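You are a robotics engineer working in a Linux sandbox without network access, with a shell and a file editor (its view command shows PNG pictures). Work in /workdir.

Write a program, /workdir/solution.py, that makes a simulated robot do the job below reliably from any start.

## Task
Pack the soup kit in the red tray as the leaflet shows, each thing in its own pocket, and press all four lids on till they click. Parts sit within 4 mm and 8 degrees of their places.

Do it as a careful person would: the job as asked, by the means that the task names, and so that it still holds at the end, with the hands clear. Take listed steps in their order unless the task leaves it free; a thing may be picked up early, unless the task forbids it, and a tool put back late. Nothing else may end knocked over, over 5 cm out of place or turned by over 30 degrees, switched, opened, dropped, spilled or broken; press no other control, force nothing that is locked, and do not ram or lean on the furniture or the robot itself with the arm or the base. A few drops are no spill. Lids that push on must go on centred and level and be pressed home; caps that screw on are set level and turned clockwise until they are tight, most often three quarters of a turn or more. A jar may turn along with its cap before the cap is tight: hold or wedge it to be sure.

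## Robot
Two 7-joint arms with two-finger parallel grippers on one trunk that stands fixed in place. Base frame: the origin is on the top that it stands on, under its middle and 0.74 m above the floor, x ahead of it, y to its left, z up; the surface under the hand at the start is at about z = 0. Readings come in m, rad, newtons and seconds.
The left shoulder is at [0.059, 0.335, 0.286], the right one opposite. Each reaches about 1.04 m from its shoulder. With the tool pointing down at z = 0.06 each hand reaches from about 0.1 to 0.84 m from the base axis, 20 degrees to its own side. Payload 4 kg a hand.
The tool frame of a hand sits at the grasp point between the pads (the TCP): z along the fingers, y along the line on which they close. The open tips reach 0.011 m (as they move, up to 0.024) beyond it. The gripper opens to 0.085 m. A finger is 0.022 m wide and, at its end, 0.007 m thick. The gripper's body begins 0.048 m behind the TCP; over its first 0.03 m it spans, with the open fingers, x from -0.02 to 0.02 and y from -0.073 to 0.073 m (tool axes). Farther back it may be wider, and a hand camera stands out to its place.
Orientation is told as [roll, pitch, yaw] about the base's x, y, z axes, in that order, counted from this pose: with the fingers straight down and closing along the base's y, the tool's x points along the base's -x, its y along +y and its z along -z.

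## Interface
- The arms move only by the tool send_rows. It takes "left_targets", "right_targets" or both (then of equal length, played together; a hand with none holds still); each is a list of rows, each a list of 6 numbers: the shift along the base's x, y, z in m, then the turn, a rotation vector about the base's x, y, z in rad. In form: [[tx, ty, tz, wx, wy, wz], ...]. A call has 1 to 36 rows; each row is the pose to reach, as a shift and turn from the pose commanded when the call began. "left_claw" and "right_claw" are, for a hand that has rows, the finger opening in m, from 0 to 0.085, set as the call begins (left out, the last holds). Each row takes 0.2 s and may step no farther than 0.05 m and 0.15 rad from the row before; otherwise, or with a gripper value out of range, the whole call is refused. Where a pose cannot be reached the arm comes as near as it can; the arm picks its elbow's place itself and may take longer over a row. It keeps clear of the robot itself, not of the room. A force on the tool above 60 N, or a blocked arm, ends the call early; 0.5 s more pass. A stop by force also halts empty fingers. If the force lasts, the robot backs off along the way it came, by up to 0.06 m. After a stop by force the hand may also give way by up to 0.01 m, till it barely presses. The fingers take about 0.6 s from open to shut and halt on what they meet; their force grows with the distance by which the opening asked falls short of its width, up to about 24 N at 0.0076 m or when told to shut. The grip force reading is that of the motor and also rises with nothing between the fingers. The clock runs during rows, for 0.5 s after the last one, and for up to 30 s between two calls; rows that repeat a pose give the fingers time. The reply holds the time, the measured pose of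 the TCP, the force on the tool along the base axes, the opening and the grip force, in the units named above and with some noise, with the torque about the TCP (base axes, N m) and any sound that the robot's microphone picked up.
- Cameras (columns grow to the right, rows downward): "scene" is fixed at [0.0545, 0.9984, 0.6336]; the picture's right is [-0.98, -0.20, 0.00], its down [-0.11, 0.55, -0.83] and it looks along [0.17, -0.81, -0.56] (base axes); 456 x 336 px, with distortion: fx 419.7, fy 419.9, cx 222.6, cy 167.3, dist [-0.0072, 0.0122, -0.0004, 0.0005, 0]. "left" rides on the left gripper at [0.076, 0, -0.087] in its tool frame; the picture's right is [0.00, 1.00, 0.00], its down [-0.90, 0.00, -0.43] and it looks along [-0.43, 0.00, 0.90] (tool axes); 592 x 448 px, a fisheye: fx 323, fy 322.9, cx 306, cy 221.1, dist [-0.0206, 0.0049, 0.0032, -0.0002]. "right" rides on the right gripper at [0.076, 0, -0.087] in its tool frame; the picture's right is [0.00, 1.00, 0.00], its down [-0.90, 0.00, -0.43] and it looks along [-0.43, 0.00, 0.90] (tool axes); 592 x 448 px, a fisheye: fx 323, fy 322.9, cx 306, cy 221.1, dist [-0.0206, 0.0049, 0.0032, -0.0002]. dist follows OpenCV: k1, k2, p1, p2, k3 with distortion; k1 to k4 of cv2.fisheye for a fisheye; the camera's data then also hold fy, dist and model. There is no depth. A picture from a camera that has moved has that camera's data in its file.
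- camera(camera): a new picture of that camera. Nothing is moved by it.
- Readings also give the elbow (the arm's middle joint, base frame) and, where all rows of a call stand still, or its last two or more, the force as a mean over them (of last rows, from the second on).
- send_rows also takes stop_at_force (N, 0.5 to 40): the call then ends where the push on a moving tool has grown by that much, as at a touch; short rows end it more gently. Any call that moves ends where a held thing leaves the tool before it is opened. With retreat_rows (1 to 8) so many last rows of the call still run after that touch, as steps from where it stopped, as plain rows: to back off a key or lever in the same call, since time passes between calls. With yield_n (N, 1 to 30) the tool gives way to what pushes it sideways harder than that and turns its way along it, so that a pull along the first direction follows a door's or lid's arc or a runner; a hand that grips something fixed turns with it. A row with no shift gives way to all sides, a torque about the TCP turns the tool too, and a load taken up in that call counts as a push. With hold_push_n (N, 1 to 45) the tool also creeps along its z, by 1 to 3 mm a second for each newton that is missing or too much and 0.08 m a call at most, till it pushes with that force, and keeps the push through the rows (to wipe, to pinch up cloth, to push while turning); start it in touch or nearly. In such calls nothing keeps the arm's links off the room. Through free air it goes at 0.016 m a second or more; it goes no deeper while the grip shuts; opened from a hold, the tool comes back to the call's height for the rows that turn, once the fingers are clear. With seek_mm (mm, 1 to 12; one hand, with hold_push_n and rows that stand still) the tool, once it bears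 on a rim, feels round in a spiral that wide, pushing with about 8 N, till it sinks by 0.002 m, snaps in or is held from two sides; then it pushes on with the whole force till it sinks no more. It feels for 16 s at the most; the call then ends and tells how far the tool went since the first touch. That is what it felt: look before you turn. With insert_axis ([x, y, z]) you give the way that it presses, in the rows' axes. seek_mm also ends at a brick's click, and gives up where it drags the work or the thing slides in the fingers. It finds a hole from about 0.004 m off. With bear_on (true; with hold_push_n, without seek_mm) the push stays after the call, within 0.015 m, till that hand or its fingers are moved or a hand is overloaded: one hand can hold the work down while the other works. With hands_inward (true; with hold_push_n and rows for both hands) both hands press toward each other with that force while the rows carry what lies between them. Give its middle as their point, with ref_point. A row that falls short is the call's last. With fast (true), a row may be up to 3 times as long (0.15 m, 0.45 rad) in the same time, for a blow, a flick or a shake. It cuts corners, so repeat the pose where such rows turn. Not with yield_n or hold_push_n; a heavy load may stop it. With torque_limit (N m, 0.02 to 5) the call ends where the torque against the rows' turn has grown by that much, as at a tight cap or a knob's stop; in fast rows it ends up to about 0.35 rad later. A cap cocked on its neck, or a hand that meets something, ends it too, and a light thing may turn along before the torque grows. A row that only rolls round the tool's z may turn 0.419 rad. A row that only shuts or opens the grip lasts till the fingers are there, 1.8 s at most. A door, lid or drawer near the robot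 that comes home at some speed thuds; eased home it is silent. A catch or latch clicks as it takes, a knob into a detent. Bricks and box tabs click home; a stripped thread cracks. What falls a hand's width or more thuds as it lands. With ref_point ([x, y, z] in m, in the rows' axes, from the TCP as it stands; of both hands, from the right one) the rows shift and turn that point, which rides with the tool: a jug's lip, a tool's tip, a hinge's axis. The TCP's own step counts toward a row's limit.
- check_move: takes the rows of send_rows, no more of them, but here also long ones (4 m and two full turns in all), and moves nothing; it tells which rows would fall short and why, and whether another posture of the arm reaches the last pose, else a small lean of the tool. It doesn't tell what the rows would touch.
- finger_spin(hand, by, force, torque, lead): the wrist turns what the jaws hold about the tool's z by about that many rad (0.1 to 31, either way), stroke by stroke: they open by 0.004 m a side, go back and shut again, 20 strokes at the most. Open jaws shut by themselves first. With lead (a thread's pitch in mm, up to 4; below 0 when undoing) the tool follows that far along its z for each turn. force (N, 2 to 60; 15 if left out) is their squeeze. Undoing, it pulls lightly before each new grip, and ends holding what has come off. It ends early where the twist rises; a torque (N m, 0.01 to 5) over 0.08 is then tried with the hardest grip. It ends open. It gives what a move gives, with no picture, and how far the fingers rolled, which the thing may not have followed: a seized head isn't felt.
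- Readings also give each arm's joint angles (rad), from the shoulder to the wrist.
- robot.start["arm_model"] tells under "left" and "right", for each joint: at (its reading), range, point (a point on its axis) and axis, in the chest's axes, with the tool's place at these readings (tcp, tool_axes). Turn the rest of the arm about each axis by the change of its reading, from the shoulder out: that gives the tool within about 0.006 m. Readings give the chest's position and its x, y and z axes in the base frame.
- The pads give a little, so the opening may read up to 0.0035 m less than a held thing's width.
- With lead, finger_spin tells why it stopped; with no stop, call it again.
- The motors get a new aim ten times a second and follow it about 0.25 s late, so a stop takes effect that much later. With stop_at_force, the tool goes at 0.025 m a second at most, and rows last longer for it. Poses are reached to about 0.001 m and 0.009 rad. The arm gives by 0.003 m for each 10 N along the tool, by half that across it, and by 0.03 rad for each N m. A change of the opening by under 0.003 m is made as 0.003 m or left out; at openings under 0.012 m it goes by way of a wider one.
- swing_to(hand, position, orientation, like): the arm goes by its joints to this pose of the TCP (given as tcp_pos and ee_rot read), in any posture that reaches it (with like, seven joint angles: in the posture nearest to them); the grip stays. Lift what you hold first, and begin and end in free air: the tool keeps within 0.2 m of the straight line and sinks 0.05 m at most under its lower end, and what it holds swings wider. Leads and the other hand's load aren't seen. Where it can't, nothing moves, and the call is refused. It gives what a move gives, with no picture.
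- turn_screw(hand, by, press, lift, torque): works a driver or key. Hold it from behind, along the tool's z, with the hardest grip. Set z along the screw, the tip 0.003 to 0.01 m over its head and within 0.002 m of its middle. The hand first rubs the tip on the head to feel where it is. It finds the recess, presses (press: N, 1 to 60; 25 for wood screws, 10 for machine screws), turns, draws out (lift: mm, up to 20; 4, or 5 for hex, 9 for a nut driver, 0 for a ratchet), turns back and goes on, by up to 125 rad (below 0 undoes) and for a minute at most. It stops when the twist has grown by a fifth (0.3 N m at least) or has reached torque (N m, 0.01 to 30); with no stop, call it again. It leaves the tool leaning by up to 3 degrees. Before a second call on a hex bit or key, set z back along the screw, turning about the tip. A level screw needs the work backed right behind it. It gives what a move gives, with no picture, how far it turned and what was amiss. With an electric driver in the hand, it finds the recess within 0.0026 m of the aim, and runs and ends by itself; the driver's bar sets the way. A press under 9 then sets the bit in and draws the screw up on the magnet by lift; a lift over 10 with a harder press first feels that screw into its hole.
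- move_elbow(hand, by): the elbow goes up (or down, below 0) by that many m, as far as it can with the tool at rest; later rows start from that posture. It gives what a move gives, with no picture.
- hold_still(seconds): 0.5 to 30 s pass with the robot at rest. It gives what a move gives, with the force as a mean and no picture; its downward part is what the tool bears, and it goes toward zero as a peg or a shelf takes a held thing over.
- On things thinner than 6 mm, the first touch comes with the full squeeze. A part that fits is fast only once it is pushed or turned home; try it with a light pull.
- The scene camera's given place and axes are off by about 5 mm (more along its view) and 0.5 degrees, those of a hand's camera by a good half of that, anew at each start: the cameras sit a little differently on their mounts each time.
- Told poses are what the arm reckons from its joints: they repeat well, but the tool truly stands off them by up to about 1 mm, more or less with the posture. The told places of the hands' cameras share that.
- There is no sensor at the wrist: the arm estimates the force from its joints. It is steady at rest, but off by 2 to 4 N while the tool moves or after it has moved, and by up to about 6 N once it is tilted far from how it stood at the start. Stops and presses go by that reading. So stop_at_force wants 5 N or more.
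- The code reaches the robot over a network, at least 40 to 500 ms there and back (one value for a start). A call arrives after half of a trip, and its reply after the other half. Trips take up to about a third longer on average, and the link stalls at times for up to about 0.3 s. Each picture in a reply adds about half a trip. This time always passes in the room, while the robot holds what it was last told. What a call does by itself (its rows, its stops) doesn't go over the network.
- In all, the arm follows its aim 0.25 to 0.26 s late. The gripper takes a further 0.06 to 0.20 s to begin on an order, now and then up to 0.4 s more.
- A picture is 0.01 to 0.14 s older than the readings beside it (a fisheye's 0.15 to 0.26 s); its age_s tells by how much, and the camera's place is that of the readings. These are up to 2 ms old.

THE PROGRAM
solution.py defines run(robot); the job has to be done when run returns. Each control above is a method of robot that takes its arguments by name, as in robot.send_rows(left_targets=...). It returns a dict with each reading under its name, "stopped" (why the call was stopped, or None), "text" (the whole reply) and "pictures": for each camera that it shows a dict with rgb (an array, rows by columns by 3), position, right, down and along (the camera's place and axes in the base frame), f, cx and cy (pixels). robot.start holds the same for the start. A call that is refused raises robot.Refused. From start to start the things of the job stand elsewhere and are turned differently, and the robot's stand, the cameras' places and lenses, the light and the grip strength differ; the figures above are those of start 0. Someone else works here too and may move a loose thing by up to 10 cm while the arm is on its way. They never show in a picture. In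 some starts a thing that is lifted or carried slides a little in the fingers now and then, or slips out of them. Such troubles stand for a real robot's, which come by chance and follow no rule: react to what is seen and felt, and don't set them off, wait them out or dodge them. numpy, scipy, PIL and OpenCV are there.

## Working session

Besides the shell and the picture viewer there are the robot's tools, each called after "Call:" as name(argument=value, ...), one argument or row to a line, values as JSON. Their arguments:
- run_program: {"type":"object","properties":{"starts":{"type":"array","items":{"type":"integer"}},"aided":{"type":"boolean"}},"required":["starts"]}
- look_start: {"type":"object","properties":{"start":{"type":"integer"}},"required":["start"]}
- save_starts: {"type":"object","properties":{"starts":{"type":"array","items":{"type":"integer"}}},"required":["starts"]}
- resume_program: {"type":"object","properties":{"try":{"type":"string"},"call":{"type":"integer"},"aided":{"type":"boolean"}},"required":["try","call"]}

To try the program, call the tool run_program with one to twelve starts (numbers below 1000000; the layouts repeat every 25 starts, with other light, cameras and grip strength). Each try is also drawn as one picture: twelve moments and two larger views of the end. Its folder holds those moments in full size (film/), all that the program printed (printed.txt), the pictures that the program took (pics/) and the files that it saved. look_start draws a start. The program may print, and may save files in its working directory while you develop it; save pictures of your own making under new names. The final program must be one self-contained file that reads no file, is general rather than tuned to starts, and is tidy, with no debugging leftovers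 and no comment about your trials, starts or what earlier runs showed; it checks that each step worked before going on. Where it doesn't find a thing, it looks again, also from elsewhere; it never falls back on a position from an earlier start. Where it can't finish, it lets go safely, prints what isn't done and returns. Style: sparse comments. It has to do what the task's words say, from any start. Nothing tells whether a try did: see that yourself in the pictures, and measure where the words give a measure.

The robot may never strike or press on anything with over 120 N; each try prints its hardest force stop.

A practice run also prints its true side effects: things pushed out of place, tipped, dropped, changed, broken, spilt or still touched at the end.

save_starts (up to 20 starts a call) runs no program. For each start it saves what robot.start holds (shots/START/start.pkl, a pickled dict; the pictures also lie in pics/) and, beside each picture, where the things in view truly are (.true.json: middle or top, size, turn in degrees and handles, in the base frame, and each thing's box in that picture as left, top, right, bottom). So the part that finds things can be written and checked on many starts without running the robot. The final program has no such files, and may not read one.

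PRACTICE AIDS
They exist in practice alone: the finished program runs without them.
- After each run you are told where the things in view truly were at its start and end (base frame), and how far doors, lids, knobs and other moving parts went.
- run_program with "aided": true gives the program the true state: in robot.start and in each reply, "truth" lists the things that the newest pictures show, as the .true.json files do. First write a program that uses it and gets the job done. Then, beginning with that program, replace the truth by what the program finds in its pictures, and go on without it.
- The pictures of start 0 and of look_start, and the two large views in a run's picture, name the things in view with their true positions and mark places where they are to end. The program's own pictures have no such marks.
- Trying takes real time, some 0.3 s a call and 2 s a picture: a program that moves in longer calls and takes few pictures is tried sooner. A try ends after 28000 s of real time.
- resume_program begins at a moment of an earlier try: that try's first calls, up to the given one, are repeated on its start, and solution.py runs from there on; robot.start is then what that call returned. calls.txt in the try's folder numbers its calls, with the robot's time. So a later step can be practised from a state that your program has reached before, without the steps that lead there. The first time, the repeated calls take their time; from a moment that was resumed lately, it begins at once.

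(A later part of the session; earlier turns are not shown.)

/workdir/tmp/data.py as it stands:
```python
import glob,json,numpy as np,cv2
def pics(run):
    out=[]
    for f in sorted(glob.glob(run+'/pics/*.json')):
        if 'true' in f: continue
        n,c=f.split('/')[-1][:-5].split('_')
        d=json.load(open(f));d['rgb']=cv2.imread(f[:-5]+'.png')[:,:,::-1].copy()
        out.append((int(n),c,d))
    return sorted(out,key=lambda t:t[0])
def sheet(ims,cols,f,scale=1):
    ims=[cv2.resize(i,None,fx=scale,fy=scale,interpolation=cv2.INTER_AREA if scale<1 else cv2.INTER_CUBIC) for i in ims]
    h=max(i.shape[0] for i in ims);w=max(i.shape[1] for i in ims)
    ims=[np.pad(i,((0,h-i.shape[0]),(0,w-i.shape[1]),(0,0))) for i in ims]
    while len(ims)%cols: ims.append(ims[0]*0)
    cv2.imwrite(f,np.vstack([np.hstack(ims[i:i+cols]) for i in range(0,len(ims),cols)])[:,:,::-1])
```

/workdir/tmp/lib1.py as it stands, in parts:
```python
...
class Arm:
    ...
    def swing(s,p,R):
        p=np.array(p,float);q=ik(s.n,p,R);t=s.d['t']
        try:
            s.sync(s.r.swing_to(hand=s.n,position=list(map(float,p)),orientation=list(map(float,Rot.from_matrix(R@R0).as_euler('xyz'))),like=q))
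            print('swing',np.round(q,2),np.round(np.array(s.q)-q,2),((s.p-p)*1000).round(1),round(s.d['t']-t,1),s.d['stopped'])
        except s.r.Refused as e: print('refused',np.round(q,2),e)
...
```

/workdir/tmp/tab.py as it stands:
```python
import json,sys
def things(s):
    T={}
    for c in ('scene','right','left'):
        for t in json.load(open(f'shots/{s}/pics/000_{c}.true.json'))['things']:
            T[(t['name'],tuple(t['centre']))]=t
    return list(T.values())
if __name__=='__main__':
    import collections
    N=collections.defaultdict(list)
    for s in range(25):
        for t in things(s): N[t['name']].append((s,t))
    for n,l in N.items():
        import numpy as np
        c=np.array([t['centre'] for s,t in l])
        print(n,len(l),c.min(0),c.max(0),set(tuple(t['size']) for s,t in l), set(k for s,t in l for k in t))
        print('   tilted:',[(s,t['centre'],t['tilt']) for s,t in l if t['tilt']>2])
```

View /workdir/tmp/m0.png

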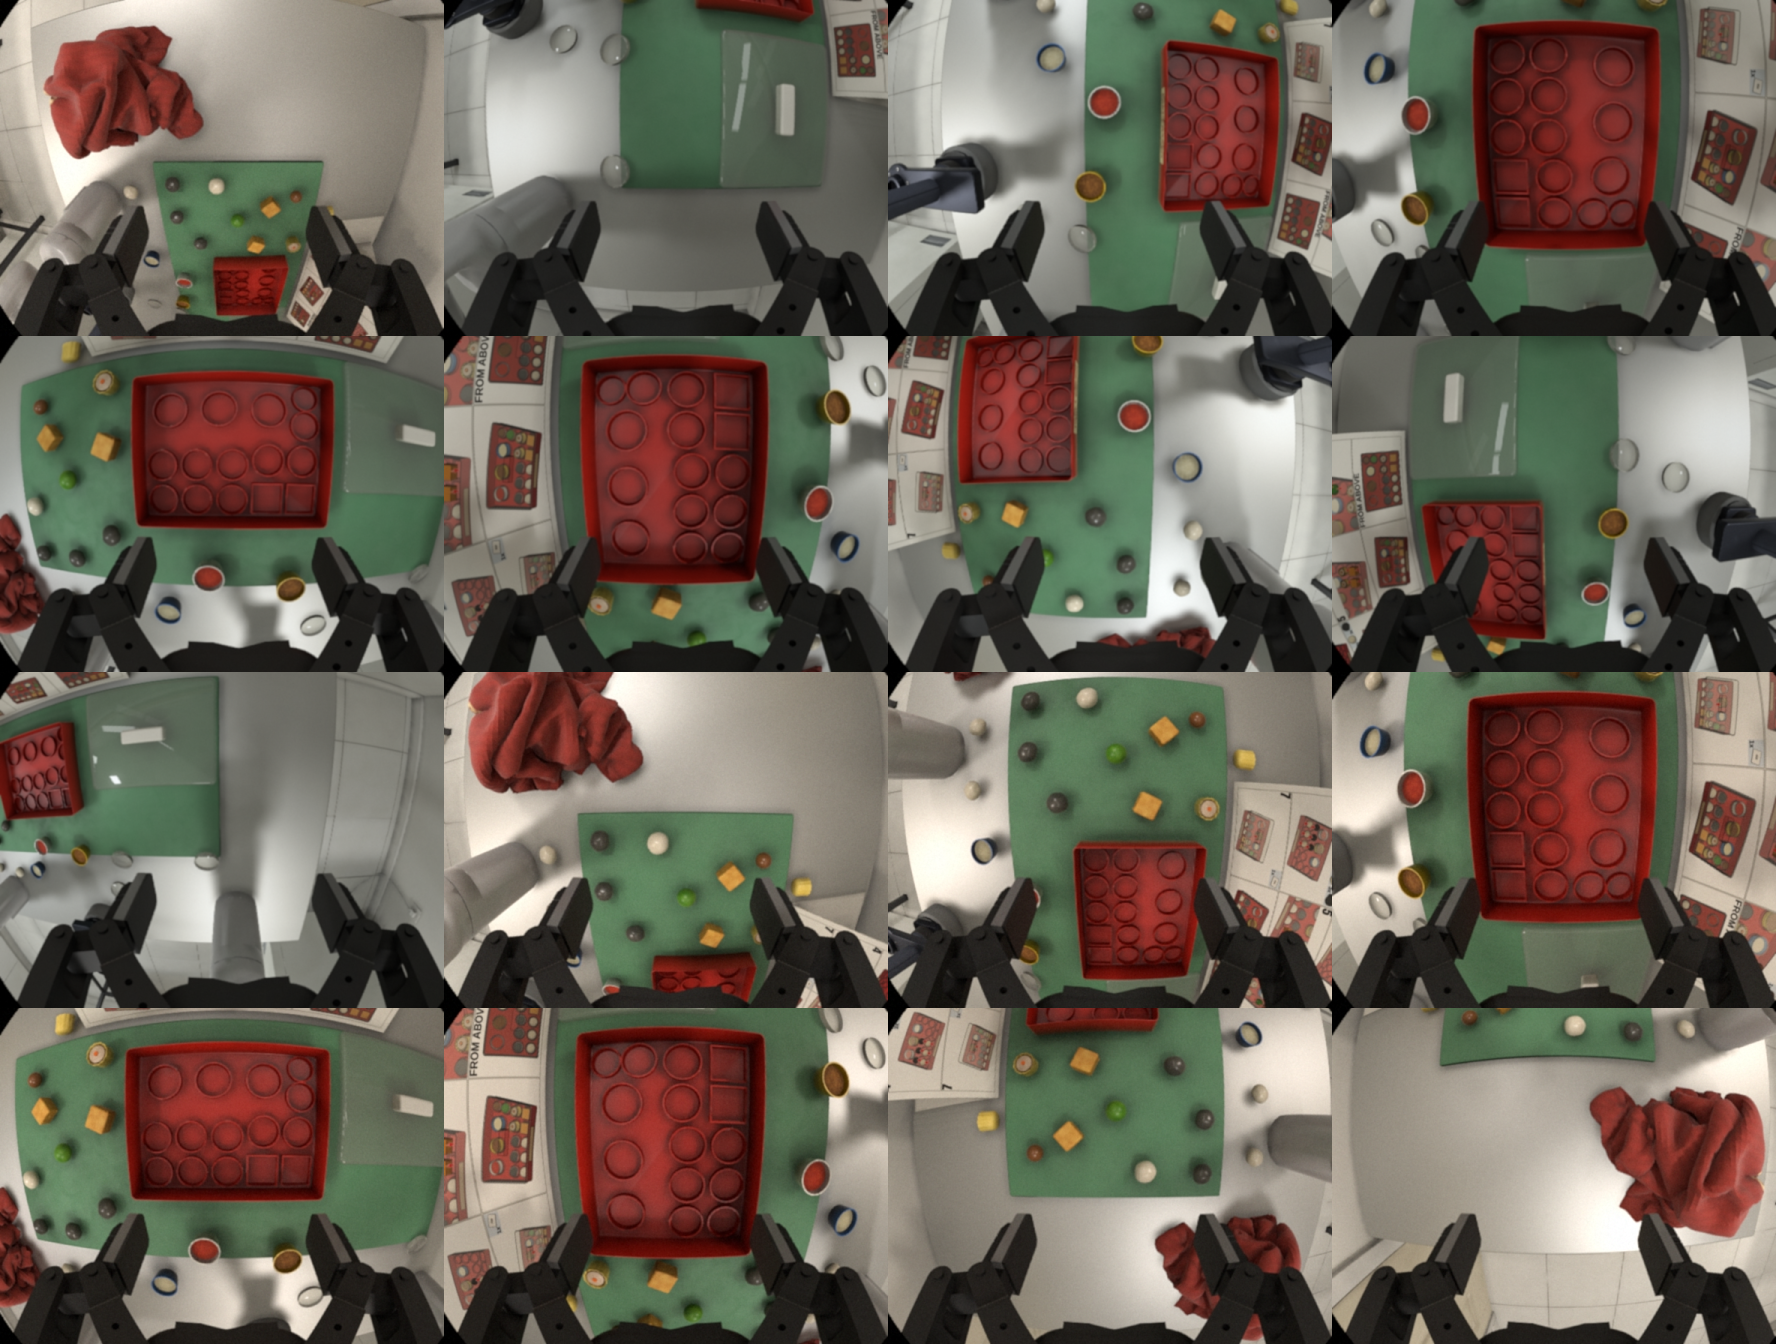

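Call:
run_program(
  starts=[2,5,9,10,17,18,21,22],
)

```text
start 2: the program ran to its end; ended at 98 s after 48 calls; force stops 0; side effects: none; picture: runs/008_start2/film.png
truly, at the start (base frame, m): black soup ball middle [0.241, 0.297, 0.023], turned -178.0 degrees; black soup ball middle [0.229, 0.407, 0.023], turned -93.0 degrees; black soup ball middle [0.23, 0.482, 0.023], turned -78.0 degrees; white fish ball middle [0.14, 0.251, 0.013], turned -62.0 degrees; white fish ball middle [0.312, 0.407, 0.023], turned -78.0 degrees; white fish ball middle [0.139, 0.367, 0.013], turned 59.0 degrees; fried tofu piece middle [0.42, 0.342, 0.022], turned -81.0 degrees; fried tofu piece middle [0.421, 0.458, 0.022], turned 1.0 degrees; dumpling middle [0.358, 0.358, 0.024], turned -28.0 degrees; dumpling middle [0.486, 0.427, 0.024], turned -129.0 degrees; small lime middle [0.368, 0.499, 0.023], turned -15.0 degrees; braised quail egg middle [0.487, 0.498, 0.022], turned -144.0 degrees; white seasoning pot middle [0.232, 0.17, 0.023], turned -90.0 degrees; yellow seasoning pot middle [0.179, 0.098, 0.018], turned 44.0 degrees; blue seasoning pot middle [0.138, 0.451, 0.013], turned 123.0 degrees; pot lid middle [0.278, -0.056, 0.015], turned -152.0 degrees
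truly, at the end (base frame, m): black soup ball middle [0.241, 0.297, 0.023], turned -178.0 degrees; black soup ball middle [0.229, 0.407, 0.023], turned -93.0 degrees; black soup ball middle [0.23, 0.482, 0.023], turned -78.0 degrees; white fish ball middle [0.14, 0.251, 0.013], turned -62.0 degrees; white fish ball middle [0.312, 0.407, 0.023], turned -78.0 degrees; white fish ball middle [0.139, 0.367, 0.013], turned 59.0 degrees; fried tofu piece middle [0.42, 0.342, 0.022], turned -81.0 degrees; fried tofu piece middle [0.421, 0.458, 0.022], turned 1.0 degrees; dumpling middle [0.358, 0.358, 0.024], turned -28.0 degrees; dumpling middle [0.486, 0.427, 0.024], turned -129.0 degrees; small lime middle [0.368, 0.499, 0.023], turned -15.0 degrees; braised quail egg middle [0.487, 0.498, 0.022], turned -144.0 degrees; white seasoning pot middle [0.232, 0.17, 0.023], turned -90.0 degrees; yellow seasoning pot middle [0.179, 0.098, 0.018], turned 44.0 degrees; blue seasoning pot middle [0.138, 0.451, 0.013], turned 123.0 degrees; pot lid middle [0.278, -0.056, 0.015], turned -152.0 degrees

start 5: the program ran to its end; ended at 87 s after 48 calls; force stops 0; side effects: none; picture: runs/008_start5/film.png
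truly, at the start (base frame, m): black soup ball middle [0.277, 0.286, 0.023], turned 37.0 degrees; black soup ball middle [0.229, 0.307, 0.023], turned -93.0 degrees; black soup ball middle [0.153, 0.391, 0.013], turned -41.0 degrees; white fish ball middle [0.311, 0.235, 0.023], turned -89.0 degrees; white fish ball middle [0.144, 0.3, 0.013], turned -137.0 degrees; white fish ball middle [0.31, 0.379, 0.023], turned -83.0 degrees; fried tofu piece middle [0.371, 0.217, 0.022], turned -169.0 degrees; fried tofu piece middle [0.405, 0.305, 0.022], turned -46.0 degrees; dumpling middle [0.464, 0.264, 0.024], turned -167.0 degrees; dumpling middle [0.532, 0.447, 0.014], turned 146.0 degrees; small lime middle [0.389, 0.383, 0.023], turned -82.0 degrees; braised quail egg middle [0.506, 0.368, 0.022], turned -59.0 degrees; white seasoning pot middle [0.237, 0.107, 0.023], turned -174.0 degrees; yellow seasoning pot middle [0.217, -0.065, 0.023], turned -179.0 degrees; blue seasoning pot middle [0.16, 0.202, 0.013], turned 109.0 degrees; pot lid middle [0.076, -0.181, 0.005], turned -72.0 degrees
truly, at the end (base frame, m): black soup ball middle [0.277, 0.286, 0.023], turned 37.0 degrees; black soup ball middle [0.229, 0.307, 0.023], turned -93.0 degrees; black soup ball middle [0.153, 0.391, 0.013], turned -41.0 degrees; white fish ball middle [0.311, 0.235, 0.023], turned -89.0 degrees; white fish ball middle [0.144, 0.3, 0.013], turned -137.0 degrees; white fish ball middle [0.31, 0.379, 0.023], turned -83.0 degrees; fried tofu piece middle [0.371, 0.217, 0.022], turned -169.0 degrees; fried tofu piece middle [0.405, 0.305, 0.022], turned -46.0 degrees; dumpling middle [0.464, 0.264, 0.024], turned -167.0 degrees; dumpling middle [0.532, 0.447, 0.014], turned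 146.0 degrees; small lime middle [0.389, 0.383, 0.023], turned -82.0 degrees; braised quail egg middle [0.506, 0.368, 0.022], turned -59.0 degrees; white seasoning pot middle [0.237, 0.107, 0.023], turned -174.0 degrees; yellow seasoning pot middle [0.217, -0.065, 0.023], turned -179.0 degrees; blue seasoning pot middle [0.16, 0.202, 0.013], turned 109.0 degrees; pot lid middle [0.076, -0.181, 0.005], turned -72.0 degrees

start 9: the program ran to its end; ended at 81 s after 48 calls; force stops 0; side effects: none; picture: runs/008_start9/film.png
truly, at the start (base frame, m): black soup ball middle [0.262, 0.171, 0.023], turned 116.0 degrees; black soup ball middle [0.162, 0.33, 0.013], turned -155.0 degrees; black soup ball middle [0.23, 0.482, 0.023], turned -78.0 degrees; white fish ball middle [0.311, 0.334, 0.023], turned -89.0 degrees; white fish ball middle [0.312, 0.407, 0.023], turned -78.0 degrees; white fish ball middle [0.134, 0.493, 0.013], turned 24.0 degrees; fried tofu piece middle [0.391, 0.331, 0.022], turned -115.0 degrees; fried tofu piece middle [0.484, 0.516, 0.022], turned 97.0 degrees; dumpling middle [0.49, 0.323, 0.024], turned -74.0 degrees; dumpling middle [0.403, 0.41, 0.024], turned 77.0 degrees; small lime middle [0.348, 0.592, 0.013], turned -175.0 degrees; braised quail egg middle [0.574, 0.419, 0.012], turned -97.0 degrees; white seasoning pot middle [0.171, 0.419, 0.013], turned 71.0 degrees; yellow seasoning pot middle [0.213, 0.064, 0.023], turned 125.0 degrees; blue seasoning pot middle [0.183, 0.264, 0.02], turned -49.0 degrees; pot lid middle [0.216, -0.019, 0.015], turned 178.0 degrees
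truly, at the end (base frame, m): black soup ball middle [0.262, 0.171, 0.023], turned 116.0 degrees; black soup ball middle [0.162, 0.33, 0.013], turned -155.0 degrees; black soup ball middle [0.23, 0.482, 0.023], turned -78.0 degrees; white fish ball middle [0.311, 0.334, 0.023], turned -89.0 degrees; white fish ball middle [0.312, 0.407, 0.023], turned -78.0 degrees; white fish ball middle [0.134, 0.493, 0.013], turned 24.0 degrees; fried tofu piece middle [0.391, 0.331, 0.022], turned -115.0 degrees; fried tofu piece middle [0.484, 0.516, 0.022], turned 97.0 degrees; dumpling middle [0.49, 0.323, 0.024], turned -74.0 degrees; dumpling middle [0.403, 0.41, 0.024], turned 77.0 degrees; small lime middle [0.348, 0.592, 0.013], turned -175.0 degrees; braised quail egg middle [0.574, 0.419, 0.012], turned -97.0 degrees; white seasoning pot middle [0.171, 0.419, 0.013], turned 71.0 degrees; yellow seasoning pot middle [0.213, 0.064, 0.023], turned 125.0 degrees; blue seasoning pot middle [0.183, 0.264, 0.02], turned -49.0 degrees; pot lid middle [0.216, -0.019, 0.015], turned 178.0 degrees

start 10: the program ran to its end; ended at 86 s after 48 calls; force stops 0; side effects: none; picture: runs/008_start10/film.png
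truly, at the start (base frame, m): black soup ball middle [0.168, 0.345, 0.013], turned 65.0 degrees; black soup ball middle [0.229, 0.407, 0.023], turned -93.0 degrees; black soup ball middle [0.229, 0.482, 0.023], turned -78.0 degrees; white fish ball middle [0.146, 0.449, 0.013], turned -43.0 degrees; white fish ball middle [0.312, 0.408, 0.023], turned -78.0 degrees; white fish ball middle [0.31, 0.479, 0.023], turned -83.0 degrees; fried tofu piece middle [0.394, 0.353, 0.022], turned 153.0 degrees; fried tofu piece middle [0.391, 0.404, 0.022], turned -99.0 degrees; dumpling middle [0.472, 0.33, 0.024], turned -91.0 degrees; dumpling middle [0.506, 0.401, 0.024], turned -10.0 degrees; small lime middle [0.161, 0.512, 0.013], turned -29.0 degrees; braised quail egg middle [0.561, 0.509, 0.011], turned -34.0 degrees; white seasoning pot middle [0.168, 0.244, 0.013], turned 62.0 degrees; yellow seasoning pot middle [0.171, 0.07, 0.013], turned 41.0 degrees; blue seasoning pot middle [0.227, 0.315, 0.023], turned -177.0 degrees; pot lid middle [0.188, -0.007, 0.013], turned -64.0 degrees
truly, at the end (base frame, m): black soup ball middle [0.168, 0.345, 0.013], turned 65.0 degrees; black soup ball middle [0.229, 0.407, 0.023], turned -93.0 degrees; black soup ball middle [0.229, 0.482, 0.023], turned -78.0 degrees; white fish ball middle [0.146, 0.449, 0.013], turned -43.0 degrees; white fish ball middle [0.312, 0.408, 0.023], turned -78.0 degrees; white fish ball middle [0.31, 0.479, 0.023], turned -83.0 degrees; fried tofu piece middle [0.394, 0.353, 0.022], turned 153.0 degrees; fried tofu piece middle [0.391, 0.404, 0.022], turned -99.0 degrees; dumpling middle [0.472, 0.33, 0.024], turned -91.0 degrees; dumpling middle [0.506, 0.401, 0.024], turned -10.0 degrees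; small lime middle [0.161, 0.512, 0.013], turned -29.0 degrees; braised quail egg middle [0.561, 0.509, 0.011], turned -34.0 degrees; white seasoning pot middle [0.168, 0.244, 0.013], turned 62.0 degrees; yellow seasoning pot middle [0.171, 0.07, 0.013], turned 41.0 degrees; blue seasoning pot middle [0.227, 0.315, 0.023], turned -177.0 degrees; pot lid middle [0.188, -0.007, 0.013], turned -64.0 degrees

start 17: the program ran to its end; ended at 103 s after 48 calls; force stops 0; side effects: none; picture: runs/008_start17/film.png
truly, at the start (base frame, m): black soup ball middle [0.144, 0.274, 0.013], turned -67.0 degrees; black soup ball middle [0.229, 0.257, 0.023], turned -93.0 degrees; black soup ball middle [0.23, 0.332, 0.023], turned -78.0 degrees; white fish ball middle [0.311, 0.184, 0.023], turned -89.0 degrees; white fish ball middle [0.132, 0.113, 0.013], turned -132.0 degrees; white fish ball middle [0.149, 0.227, 0.013], turned 6.0 degrees; fried tofu piece middle [0.419, 0.194, 0.022], turned -130.0 degrees; fried tofu piece middle [0.448, 0.322, 0.022], turned -91.0 degrees; dumpling middle [0.473, 0.18, 0.024], turned -91.0 degrees; dumpling middle [0.493, 0.231, 0.024], turned -89.0 degrees; small lime middle [0.378, 0.32, 0.023], turned 15.0 degrees; braised quail egg middle [0.488, 0.366, 0.022], turned 172.0 degrees; white seasoning pot middle [0.232, 0.02, 0.023], turned -90.0 degrees; yellow seasoning pot middle [0.168, -0.109, 0.013], turned 75.0 degrees; blue seasoning pot middle [0.306, 0.263, 0.023], turned -62.0 degrees; pot lid middle [0.238, -0.066, 0.015], turned 164.0 degrees
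truly, at the end (base frame, m): black soup ball middle [0.144, 0.274, 0.013], turned -67.0 degrees; black soup ball middle [0.229, 0.257, 0.023], turned -93.0 degrees; black soup ball middle [0.23, 0.332, 0.023], turned -78.0 degrees; white fish ball middle [0.311, 0.184, 0.023], turned -89.0 degrees; white fish ball middle [0.132, 0.113, 0.013], turned -132.0 degrees; white fish ball middle [0.149, 0.227, 0.013], turned 6.0 degrees; fried tofu piece middle [0.419, 0.194, 0.022], turned -130.0 degrees; fried tofu piece middle [0.448, 0.322, 0.022], turned -91.0 degrees; dumpling middle [0.473, 0.18, 0.024], turned -91.0 degrees; dumpling middle [0.493, 0.231, 0.024], turned -89.0 degrees; small lime middle [0.378, 0.32, 0.023], turned 15.0 degrees; braised quail egg middle [0.488, 0.366, 0.022], turned 172.0 degrees; white seasoning pot middle [0.232, 0.02, 0.023], turned -90.0 degrees; yellow seasoning pot middle [0.168, -0.109, 0.013], turned 75.0 degrees; blue seasoning pot middle [0.306, 0.263, 0.023], turned -62.0 degrees; pot lid middle [0.238, -0.066, 0.015], turned 164.0 degrees

start 18: the program ran to its end; ended at 86 s after 48 calls; force stops 0; side effects: none; picture: runs/008_start18/film.png
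truly, at the start (base frame, m): black soup ball middle [0.174, 0.201, 0.013], turned 155.0 degrees; black soup ball middle [0.152, 0.377, 0.013], turned -109.0 degrees; black soup ball middle [0.229, 0.382, 0.023], turned -78.0 degrees; white fish ball middle [0.311, 0.235, 0.023], turned -89.0 degrees; white fish ball middle [0.142, 0.13, 0.013], turned 103.0 degrees; white fish ball middle [0.31, 0.379, 0.023], turned -83.0 degrees; fried tofu piece middle [0.391, 0.231, 0.022], turned -115.0 degrees; fried tofu piece middle [0.391, 0.304, 0.022], turned -99.0 degrees; dumpling middle [0.466, 0.253, 0.024], turned 29.0 degrees; dumpling middle [0.446, 0.454, 0.014], turned 179.0 degrees; small lime middle [0.314, 0.438, 0.013], turned 0.0 degrees; braised quail egg middle [0.497, 0.393, 0.022], turned -103.0 degrees; white seasoning pot middle [0.16, 0.071, 0.013], turned 29.0 degrees; yellow seasoning pot middle [0.161, -0.048, 0.013], turned -140.0 degrees; blue seasoning pot middle [0.299, 0.288, 0.023], turned 68.0 degrees; pot lid middle [0.219, -0.15, 0.015], turned -136.0 degrees
truly, at the end (base frame, m): black soup ball middle [0.174, 0.201, 0.013], turned 155.0 degrees; black soup ball middle [0.152, 0.377, 0.013], turned -109.0 degrees; black soup ball middle [0.229, 0.382, 0.023], turned -78.0 degrees; white fish ball middle [0.311, 0.235, 0.023], turned -89.0 degrees; white fish ball middle [0.142, 0.13, 0.013], turned 103.0 degrees; white fish ball middle [0.31, 0.379, 0.023], turned -83.0 degrees; fried tofu piece middle [0.391, 0.231, 0.022], turned -115.0 degrees; fried tofu piece middle [0.391, 0.304, 0.022], turned -99.0 degrees; dumpling middle [0.466, 0.253, 0.024], turned 29.0 degrees; dumpling middle [0.446, 0.454, 0.014], turned 179.0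 degrees; small lime middle [0.314, 0.438, 0.013], turned 0.0 degrees; braised quail egg middle [0.497, 0.393, 0.022], turned -103.0 degrees; white seasoning pot middle [0.16, 0.071, 0.013], turned 29.0 degrees; yellow seasoning pot middle [0.161, -0.048, 0.013], turned -140.0 degrees; blue seasoning pot middle [0.299, 0.288, 0.023], turned 68.0 degrees; pot lid middle [0.219, -0.15, 0.015], turned -136.0 degrees

start 21: the program ran to its end; ended at 82 s after 48 calls; force stops 0; side effects: none; picture: runs/008_start21/film.png
truly, at the start (base frame, m): black soup ball middle [0.258, 0.309, 0.023], turned -101.0 degrees; black soup ball middle [0.138, 0.475, 0.013], turned -84.0 degrees; black soup ball middle [0.155, 0.311, 0.013], turned -162.0 degrees; white fish ball middle [0.152, 0.182, 0.013], turned -178.0 degrees; white fish ball middle [0.312, 0.407, 0.023], turned -78.0 degrees; white fish ball middle [0.31, 0.479, 0.023], turned -83.0 degrees; fried tofu piece middle [0.391, 0.331, 0.022], turned -115.0 degrees; fried tofu piece middle [0.503, 0.534, 0.017], turned -98.0 degrees; dumpling middle [0.491, 0.328, 0.024], turned 131.0 degrees; dumpling middle [0.545, 0.464, 0.014], turned 101.0 degrees; small lime middle [0.313, 0.553, 0.013], turned 155.0 degrees; braised quail egg middle [0.438, 0.486, 0.022], turned -93.0 degrees; white seasoning pot middle [0.168, 0.249, 0.013], turned -75.0 degrees; yellow seasoning pot middle [0.179, -0.078, 0.018], turned 160.0 degrees; blue seasoning pot middle [0.146, 0.397, 0.013], turned 168.0 degrees; pot lid middle [0.119, 0.032, 0.005], turned 117.0 degrees
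truly, at the end (base frame, m): black soup ball middle [0.258, 0.309, 0.023], turned -101.0 degrees; black soup ball middle [0.138, 0.475, 0.013], turned -84.0 degrees; black soup ball middle [0.155, 0.311, 0.013], turned -162.0 degrees; white fish ball middle [0.152, 0.182, 0.013], turned -178.0 degrees; white fish ball middle [0.312, 0.407, 0.023], turned -78.0 degrees; white fish ball middle [0.31, 0.479, 0.023], turned -83.0 degrees; fried tofu piece middle [0.391, 0.331, 0.022], turned -115.0 degrees; fried tofu piece middle [0.503, 0.534, 0.017], turned -98.0 degrees; dumpling middle [0.491, 0.328, 0.024], turned 131.0 degrees; dumpling middle [0.545, 0.464, 0.014], turned 101.0 degrees; small lime middle [0.313, 0.553, 0.013], turned 155.0 degrees; braised quail egg middle [0.438, 0.486, 0.022], turned -93.0 degrees; white seasoning pot middle [0.168, 0.249, 0.013], turned -75.0 degrees; yellow seasoning pot middle [0.179, -0.078, 0.018], turned 160.0 degrees; blue seasoning pot middle [0.146, 0.397, 0.013], turned 168.0 degrees; pot lid middle [0.119, 0.032, 0.005], turned 117.0 degrees

start 22: the program ran to its end; ended at 81 s after 48 calls; force stops 0; side effects: none; picture: runs/008_start22/film.png
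truly, at the start (base frame, m): black soup ball middle [0.296, 0.247, 0.023], turned 165.0 degrees; black soup ball middle [0.229, 0.307, 0.023], turned -93.0 degrees; black soup ball middle [0.229, 0.382, 0.023], turned -78.0 degrees; white fish ball middle [0.136, 0.1, 0.013], turned 92.0 degrees; white fish ball middle [0.312, 0.308, 0.023], turned -78.0 degrees; white fish ball middle [0.31, 0.379, 0.023], turned -83.0 degrees; fried tofu piece middle [0.38, 0.25, 0.022], turned -115.0 degrees; fried tofu piece middle [0.474, 0.357, 0.022], turned 175.0 degrees; dumpling middle [0.454, 0.27, 0.024], turned -116.0 degrees; dumpling middle [0.479, 0.455, 0.014], turned 171.0 degrees; small lime middle [0.178, 0.429, 0.013], turned 71.0 degrees; braised quail egg middle [0.529, 0.313, 0.011], turned -131.0 degrees; white seasoning pot middle [0.165, 0.262, 0.013], turned -133.0 degrees; yellow seasoning pot middle [0.198, 0.053, 0.023], turned -15.0 degrees; blue seasoning pot middle [0.173, 0.172, 0.013], turned 99.0 degrees; pot lid middle [0.145, -0.054, 0.005], turned -149.0 degrees
truly, at the end (base frame, m): black soup ball middle [0.296, 0.247, 0.023], turned 165.0 degrees; black soup ball middle [0.229, 0.307, 0.023], turned -93.0 degrees; black soup ball middle [0.229, 0.382, 0.023], turned -78.0 degrees; white fish ball middle [0.136, 0.1, 0.013], turned 92.0 degrees; white fish ball middle [0.312, 0.308, 0.023], turned -78.0 degrees; white fish ball middle [0.31, 0.379, 0.023], turned -83.0 degrees; fried tofu piece middle [0.38, 0.25, 0.022], turned -115.0 degrees; fried tofu piece middle [0.474, 0.357, 0.022], turned 175.0 degrees; dumpling middle [0.454, 0.27, 0.024], turned -116.0 degrees; dumpling middle [0.479, 0.455, 0.014], turned 171.0 degrees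; small lime middle [0.178, 0.429, 0.013], turned 71.0 degrees; braised quail egg middle [0.529, 0.313, 0.011], turned -131.0 degrees; white seasoning pot middle [0.165, 0.262, 0.013], turned -133.0 degrees; yellow seasoning pot middle [0.198, 0.053, 0.023], turned -15.0 degrees; blue seasoning pot middle [0.173, 0.172, 0.013], turned 99.0 degrees; pot lid middle [0.145, -0.054, 0.005], turned -149.0 degrees
```

```bash
cd /workdir; python3 - <<'E'
import sys;sys.path.insert(0,'tmp')
from tab import things
for a,b in ((0,25),(1,26),(2,27)):
    print(sorted((t['name'],t['centre']) for t in things(a))==sorted((t['name'],t['centre']) for t in things(b)))
E
```

```text
False
True
False
```

```bash
cd /workdir; python3 - <<'E'
import sys;sys.path.insert(0,'tmp')
from tab import things
for a,b in ((0,25),(2,27)):
    A=set((t['name'],tuple(t['centre'])) for t in things(a));B=set((t['name'],tuple(t['centre'])) for t in things(b));print(A-B,B-A)
E
```

```text
{('black soup ball', (0.153, 0.45, 0.013)), ('white fish ball', (0.311, 0.335, 0.023)), ('white fish ball', (0.312, 0.408, 0.023))} {('black soup ball', (0.154, 0.45, 0.013)), ('white fish ball', (0.311, 0.334, 0.023)), ('white fish ball', (0.312, 0.407, 0.023))}
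{('yellow seasoning pot', (0.179, 0.098, 0.018)), ('white fish ball', (0.312, 0.407, 0.023)), ('black soup ball', (0.23, 0.482, 0.023))} {('black soup ball', (0.229, 0.482, 0.023)), ('yellow seasoning pot', (0.179, 0.099, 0.018)), ('white fish ball', (0.312, 0.408, 0.023))}
```

```bash
mkdir -p /workdir/src; cd /workdir; cat > src/a_base.py <<'E'
"""Packs the soup kit into the red tray in the leaflet's order and presses the four lids on."""
from dataclasses import dataclass, field, replace
from functools import lru_cache

import cv2
import numpy as np
from scipy.ndimage import map_coordinates, maximum_filter
from scipy.optimize import least_squares
from scipy.spatial.transform import Rotation

PI = np.pi
UP = np.array([0.0, 0.0, 1.0])
DOWN_TOOL = np.diag([-1.0, 1.0, -1.0])


def turn(vector):
    return Rotation.from_rotvec(vector).as_matrix()


def yawed(angle):
    return turn(np.multiply.outer(angle, UP))


def pitched(angle):
    return turn(np.multiply.outer(angle, [0.0, 1.0, 0.0]))


def tool_axes(yaw, pitch=0.0):
    return yawed(yaw) @ pitched(pitch) @ DOWN_TOOL


def unit(v):
    return v / (np.linalg.norm(v, axis=-1, keepdims=True) + 1e-12)


def wrap(angle, period=2 * PI):
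    return (angle + period / 2) % period - period / 2


def heading(axes):
    return np.arctan2(axes[..., 1, 0], axes[..., 0, 0])


def ring(count):
    a = np.arange(count) * 2 * PI / count
    return np.c_[np.cos(a), np.sin(a), np.zeros(count)]


# ---------------------------------------------------------------- the gripper

CAMERA_AT = np.array([0.076, 0.0, -0.087])


def tip_reach(opening):
    return min(0.024, np.sqrt(0.05715 ** 2 - (opening / 2 - 0.0049) ** 2) - 0.032)


def box_points(lo, hi, step):
    axes = [np.linspace(a, b, int(np.ceil((b - a) / step)) + 1) for a, b in zip(lo, hi)]
    p = np.stack(np.meshgrid(*axes), -1).reshape(-1, 3)
    return p[(np.isclose(p, lo) | np.isclose(p, hi)).any(1)]


@lru_cache(None)
def finger_parts(opening_mm):
    """Surface points of the fingers' parts, in the tool frame."""
    half, tip = opening_mm / 2000, tip_reach(opening_mm / 1000)

    def link(a, b):
        ends = np.linspace([0, *a], [0, *b], 7)
        return (ends[:, None] + box_points([-0.019, -0.006, -0.006], [0.019, 0.006, 0.006], 0.013)).reshape(-1, 3)

    parts = [box_points([-0.011, half, tip - 0.038], [0.011, half + 0.0075, tip], 0.0045),
             box_points([-0.0075, half + 0.0075, tip - 0.042], [0.0075, half + 0.014, tip - 0.006], 0.004),
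             link((half + 0.007, tip - 0.046), (0.013, -0.078)),
             link((half + 0.026, tip - 0.052), (0.060 + half * 0.15, tip - 0.099))]
    return parts + [p * [1, -1, 1] for p in parts]


PALM = box_points([-0.02, -0.04, -0.095], [0.02, 0.04, -0.048], 0.014)
BODY = np.vstack([PALM,
                  box_points([-0.057, -0.026, -0.116], [-0.03, 0.026, -0.074], 0.014),
                  box_points([0.06, -0.022, -0.115], [0.1, 0.022, -0.078], 0.014),
                  box_points([0.04, -0.046, -0.162], [0.09, 0.046, -0.138], 0.024),
                  *[ring(16) * 0.042 - UP * z for z in np.arange(0.095, 0.36, 0.035)]])


# ---------------------------------------------------------------- pictures

MAT_COLOUR = np.array([72.0, 125.0, 88.0])


def sample(image, uv):
    flat = uv.reshape(-1, 2).astype(np.float32)
    rows = np.resize(flat, (-(-len(flat) // 1024), 1024, 2))
    out = cv2.remap(image, rows, None, cv2.INTER_LINEAR).reshape(-1, *image.shape[2:])
    return out[:len(flat)].reshape(uv.shape[:-1] + image.shape[2:])


class View:
    """A hand camera's picture, white-balanced on the mat, with the fingers masked out."""

    def __init__(self, picture, hand):
        self.hand, self.tcp, self.tool = hand, hand.pos, hand.axes
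        self.told_pos = np.array(picture["position"], float)
        self.told_axes = Rotation.from_matrix([picture[k] for k in ("right", "down", "along")]).as_matrix()
        self.focal = np.array([picture["f"], picture["fy"]])
        self.centre = np.array([picture["cx"], picture["cy"]])
        self.dist = np.r_[np.array(picture["dist"])[3::-1], 1.0]
        self.mount(hand.mount)

        rgb = cv2.GaussianBlur(picture["rgb"].astype(np.float32), (0, 0), 0.8)
        r, g, b = np.moveaxis(rgb, 2, 0)
        mat = rgb[(g > 1.3 * r) & (g > 1.08 * b) & (b > 0.8 * r) & (g > 45)]
        if len(mat) > 6000:
            hand.gain = MAT_COLOUR / np.median(mat, 0)
        self.rgb = rgb * hand.gain.astype(np.float32)
        self.redness = self.rgb[..., 0] - 1.6 * self.rgb[..., 1]
        r, g, b = np.moveaxis(np.log(self.rgb + 25), 2, 0)
        tones = cv2.GaussianBlur(np.dstack([(r + g + b) / 3, r - g, (r + g) / 2 - b]), (0, 0), 0.6)
        self.slope = [cv2.Sobel(tones, cv2.CV_32F, *d, scale=1 / 8) for d in ((1, 0), (0, 1))]

        hidden = np.zeros(rgb.shape[:2], np.uint8)
        for part in finger_parts(round(hand.opening * 1000)) + [PALM]:
            uv = self.project(self.tcp + part @ self.tool.T)
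            cv2.fillConvexPoly(hidden, cv2.convexHull(uv.astype(np.int32)), 1)
        v, u = np.indices(hidden.shape)
        hidden[np.hypot(u - self.centre[0], v - self.centre[1]) > 325] = 1
        hidden[[0, -1]] = hidden[:, [0, -1]] = 1
        self.free = 1 - cv2.dilate(hidden, np.ones((7, 7))).astype(np.float32)

    def mount(self, error):
        self.pos = self.told_pos + error[:3] @ self.told_axes
        self.axes = turn(error[3:6]) @ self.told_axes

    def project(self, points):
        q = (points - self.pos) @ self.axes.T
        r = np.hypot(q[..., 0], q[..., 1]) + 1e-9
        angle = np.arctan2(r, q[..., 2])
        return q[..., :2] * (angle * np.polyval(self.dist, angle ** 2) / r)[..., None] * self.focal + self.centre

    def across(self, points, tangents):
        """Pixels of edge points, and the edges' normals in the picture."""
        uv = self.project(points)
        t = unit(self.project(points + 0.0005 * tangents) - uv)
        return uv, np.stack([-t[..., 1], t[..., 0]], -1)

    def colours(self, points):
        uv = self.project(points)
        return sample(self.rgb, uv), sample(self.free, uv) > 0.99


class Grid:
    """A level raster over the work area."""

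    def __init__(self, lo, hi, step):
        self.lo, self.step = np.array(lo, float), step
        self.xy = np.stack(np.meshgrid(*[np.arange(a, b, step) for a, b in zip(lo, hi)], indexing="ij"), -1)

    def at(self, z):
        return np.dstack([self.xy, np.broadcast_to(z, self.xy.shape[:2])])

    def mosaic(self, views, z):
        """Mean colours at height z, steep near views counting most, and where any view reaches."""
        points = self.at(z)
        total, weight = np.zeros(points.shape), np.zeros(points.shape[:2])
        for view in views:
            rgb, free = view.colours(points)
            ray = view.pos - points
            w = free * unit(ray)[..., 2] ** 10 / ray[..., 2] ** 2
            total += rgb * w[..., None]
            weight += w
        return (total / (weight[..., None] + 1e-9)).astype(np.float32), weight > 0.1

    def patches(self, mask):
        count, labels = cv2.connectedComponents(mask.astype(np.uint8))
        return [self.xy[labels == k] for k in range(1, count)]


AREA = Grid((0.02, -0.45), (0.72, 0.85), 0.002)


def rectangle(xy):
    """Middle, heading of the short side, and (short, long) size of the smallest rectangle round points."""
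    middle, size, degrees = cv2.minAreaRect((xy * 1000).astype(np.float32))
    yaw = np.radians(degrees) + (PI / 2 if size[0] > size[1] else 0)
    return np.array(middle) / 1000, wrap(yaw, PI), np.sort(size) / 1000


def opened(mask, size):
    return cv2.morphologyEx(mask.astype(np.uint8), cv2.MORPH_OPEN, cv2.getStructuringElement(cv2.MORPH_ELLIPSE, (size, size)))


def closed(mask, size):
    return cv2.morphologyEx(mask.astype(np.uint8), cv2.MORPH_CLOSE, cv2.getStructuringElement(cv2.MORPH_ELLIPSE, (size, size)))


# ---------------------------------------------------------------- the tray

MAT_TOP = 0.010
FLOOR, POCKET_TOP, RIM = MAT_TOP + 0.003, MAT_TOP + 0.011, MAT_TOP + 0.041
TRAY_HALF = np.array([0.085, 0.110])
WALL = 0.002


def placed(local, pose):
    return local @ yawed(pose[2]).T + [pose[0], pose[1], 0.0]


def tray_outline(view, pose, span):
    """Finds the tray's outline near where pose puts it: (tray points, pixels, normals, share found)."""
    eye = (view.pos - [pose[0], pose[1], 0]) @ yawed(pose[2])
    local, tangents = [], []
    for out in ring(4).round():
        along = np.cross(UP, out)
        reach, length = abs(out[:2]) @ TRAY_HALF, abs(along[:2]) @ TRAY_HALF - 0.008
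        if abs(eye @ out - reach) > 0.004:
            z = RIM if eye @ out < reach else MAT_TOP
            local.append(out * reach + UP * z + np.linspace(-length, length, 50)[:, None] * along)
            tangents.append(np.tile(along, (50, 1)))
    local, tangents = np.vstack(local), np.vstack(tangents) @ yawed(pose[2]).T
    uv, normal = view.across(placed(local, pose), -tangents)
    normal = -normal * np.sign(((view.project(placed(local * [0.99, 0.99, 1], pose)) - uv) * normal).sum(1))[:, None]
    steps = np.arange(-span, span + 0.1, 0.25)
    line = uv[:, None] + steps[:, None] * normal[:, None]
    profile = sample(view.redness, line)
    fall = profile[:, :-4] - profile[:, 4:]
    peak = fall.argmax(1)
    w = np.clip(fall - fall.max(1, keepdims=True) / 2, 0, None) * (abs(np.arange(fall.shape[1]) - peak[:, None]) < 12)
    offset = w @ steps[2:-2] / (w.sum(1) + 1e-9)
    free = sample(view.free, line).min(1) > 0.99
    found = free & (profile[:, 0] > 10) & (profile[:, -1] < -30)
    return local[found], (uv + offset[:, None] * normal)[found], normal[found], found.sum() / max(free.sum(), 40)


def fit_tray(views, pose, calibrate=False):
    """Refines the tray's pose, and with calibrate the mount of the views' camera. None if it isn't there."""
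    x = np.r_[pose, views[0].hand.mount]
    free = len(x) if calibrate else 3

    def misses(head):
        full = np.r_[head, x[free:]]
        out = [(full - start)[:3] * 60, full[3:9] * 100, full[9:] * 2]
        for view, (local, uv, normal, _) in zip(views, outlines):
            view.mount(full[3:])
            out.append(((view.project(placed(local, full[:3])) - uv) * normal).sum(1) + full[9])
        return np.concatenate(out)

    start = x.copy()
    for span in (22, 12, 6, 5):
        outlines = [tray_outline(view, x[:3], span) for view in views]
        x[:free] = least_squares(misses, x[:free], loss="soft_l1", f_scale=0.3, x_scale=0.001).x
        miss = misses(x[:free])[10:]
    if max(o[3] for o in outlines) < 0.5 or np.median(abs(miss)) > 0.6:
        return None
    views[0].hand.mount = x[3:]
    return x[:3]


def find_tray(views):
    rgb, seen = AREA.mosaic(views, RIM - 0.015)
    for xy in AREA.patches(opened(closed(seen & (rgb[..., 0] > 1.9 * rgb[..., 1]), 5), 9)):
        middle, yaw, size = rectangle(xy)
        if (abs(size - 2 * TRAY_HALF) < 0.035).all() and len(xy) * AREA.step ** 2 > 0.82 * size.prod():
            return np.r_[middle, yaw]
    return None
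E
cat > tmp/dev.py <<'E'
import sys,glob,types,numpy as np,cv2
sys.path.insert(0,'/workdir/tmp')
from data import pics,sheet
from tab import things as truth
def source(): return ''.join(open(f).read()+'\n\n' for f in sorted(glob.glob('/workdir/src/[a-y]_*.py'))).rstrip()+'\n'
S=types.ModuleType('S');sys.modules['S']=S
open('/workdir/tmp/_S.py','w').write(source())
exec(compile(source(),'/workdir/tmp/_S.py','exec'),S.__dict__)
CAMAX=np.array([[0,1,0],[-0.9028,0,-0.43],[-0.43,0,0.9028]])
class FakeHand:
    def __init__(s,n): s.name=n;s.mount=np.zeros(7);s.gain=np.ones(3);s.opening=0.085
    def view(s,d,opening=0.085):
        A=np.array([d['right'],d['down'],d['along']]);s.axes=A.T@CAMAX;s.pos=np.array(d['position'])-s.axes@S.CAMERA_AT;s.opening=opening
        return S.View(d,s)
RUNS={int(r.split('start')[1]):r for r in glob.glob('/workdir/runs/00[78]_start*')}
def survey(s):
    H={n:FakeHand(n) for n in ('left','right')}
    V=[H[c].view(d) for n,c,d in pics(RUNS[s]) if n]
    t0=S.find_tray(V)
    T=[]
    for n,idx in (('right',(2,3,4,5,6)),('left',(10,11,12,13))):
        T.append(S.fit_tray([V[i] for i in idx],t0,True))
    for v in V: v.mount(v.hand.mount)
    return V,H,t0,T
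def u8(a): return np.clip(a,0,255).astype('u1')
def top(a): return np.ascontiguousarray(a[::-1,::-1])
E
cat > tmp/a.py <<'E'
from dev import *
import time
np.set_printoptions(suppress=True,linewidth=200)
ims=[]
for s in sorted(RUNS):
    t=time.time();V,H,t0,T=survey(s)
    print(s,(t0*1000).round(1),*[(t*1000).round(1) for t in T],*[(h.mount*([1000]*6+[1])).round(1) for h in H.values()],round(time.time()-t,1))
    if s in (8,9,21,22):
        ims.append(top(u8(S.AREA.mosaic(V,0.015)[0])))
m=[u8(v.rgb*(0.5+0.5*v.free[...,None])+60*(1-v.free[...,None])) for v in (V[4],V[11])]
sheet(ims,2,'tmp/m0.png',1.4);sheet(m,2,'tmp/m1.png')
E
python3 tmp/a.py
```

```text
0 [382. 172.   0.] [381.  172.1   8.2] [381.2 172.5   0.1] [-0.   1.6  0.3  6.1  0.6  0.6 -0.1] [ 0.4  1.3 -0.3 -4.3 -3.4  7.5 -1.3] 1.9Traceback (most recent call last):
  File "/workdir/tmp/a.py", line 6, in <module>
    t=time.time();V,H,t0,T=survey(s)
                           ~~~~~~^^^
  File "/workdir/tmp/dev.py", line 22, in survey
    T.append(S.fit_tray([V[i] for i in idx],t0,True))
             ~~~~~~~~~~^^^^^^^^^^^^^^^^^^^^^^^^^^^^^
  File "/workdir/tmp/_S.py", line 251, in fit_tray
    outlines = [tray_outline(view, x[:3], span) for view in views]
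                ~~~~~~~~~~~~^^^^^^^^^^^^^^^^^^^
  File "/workdir/tmp/_S.py", line 212, in tray_outline
    eye = (view.pos - [pose[0], pose[1], 0]) @ yawed(pose[2])
           ~~~~~~~~~^~~~~~~~~~~~~~~~~~~~~~~
TypeError: unsupported operand type(s) for -: 'float' and 'NoneType'
```

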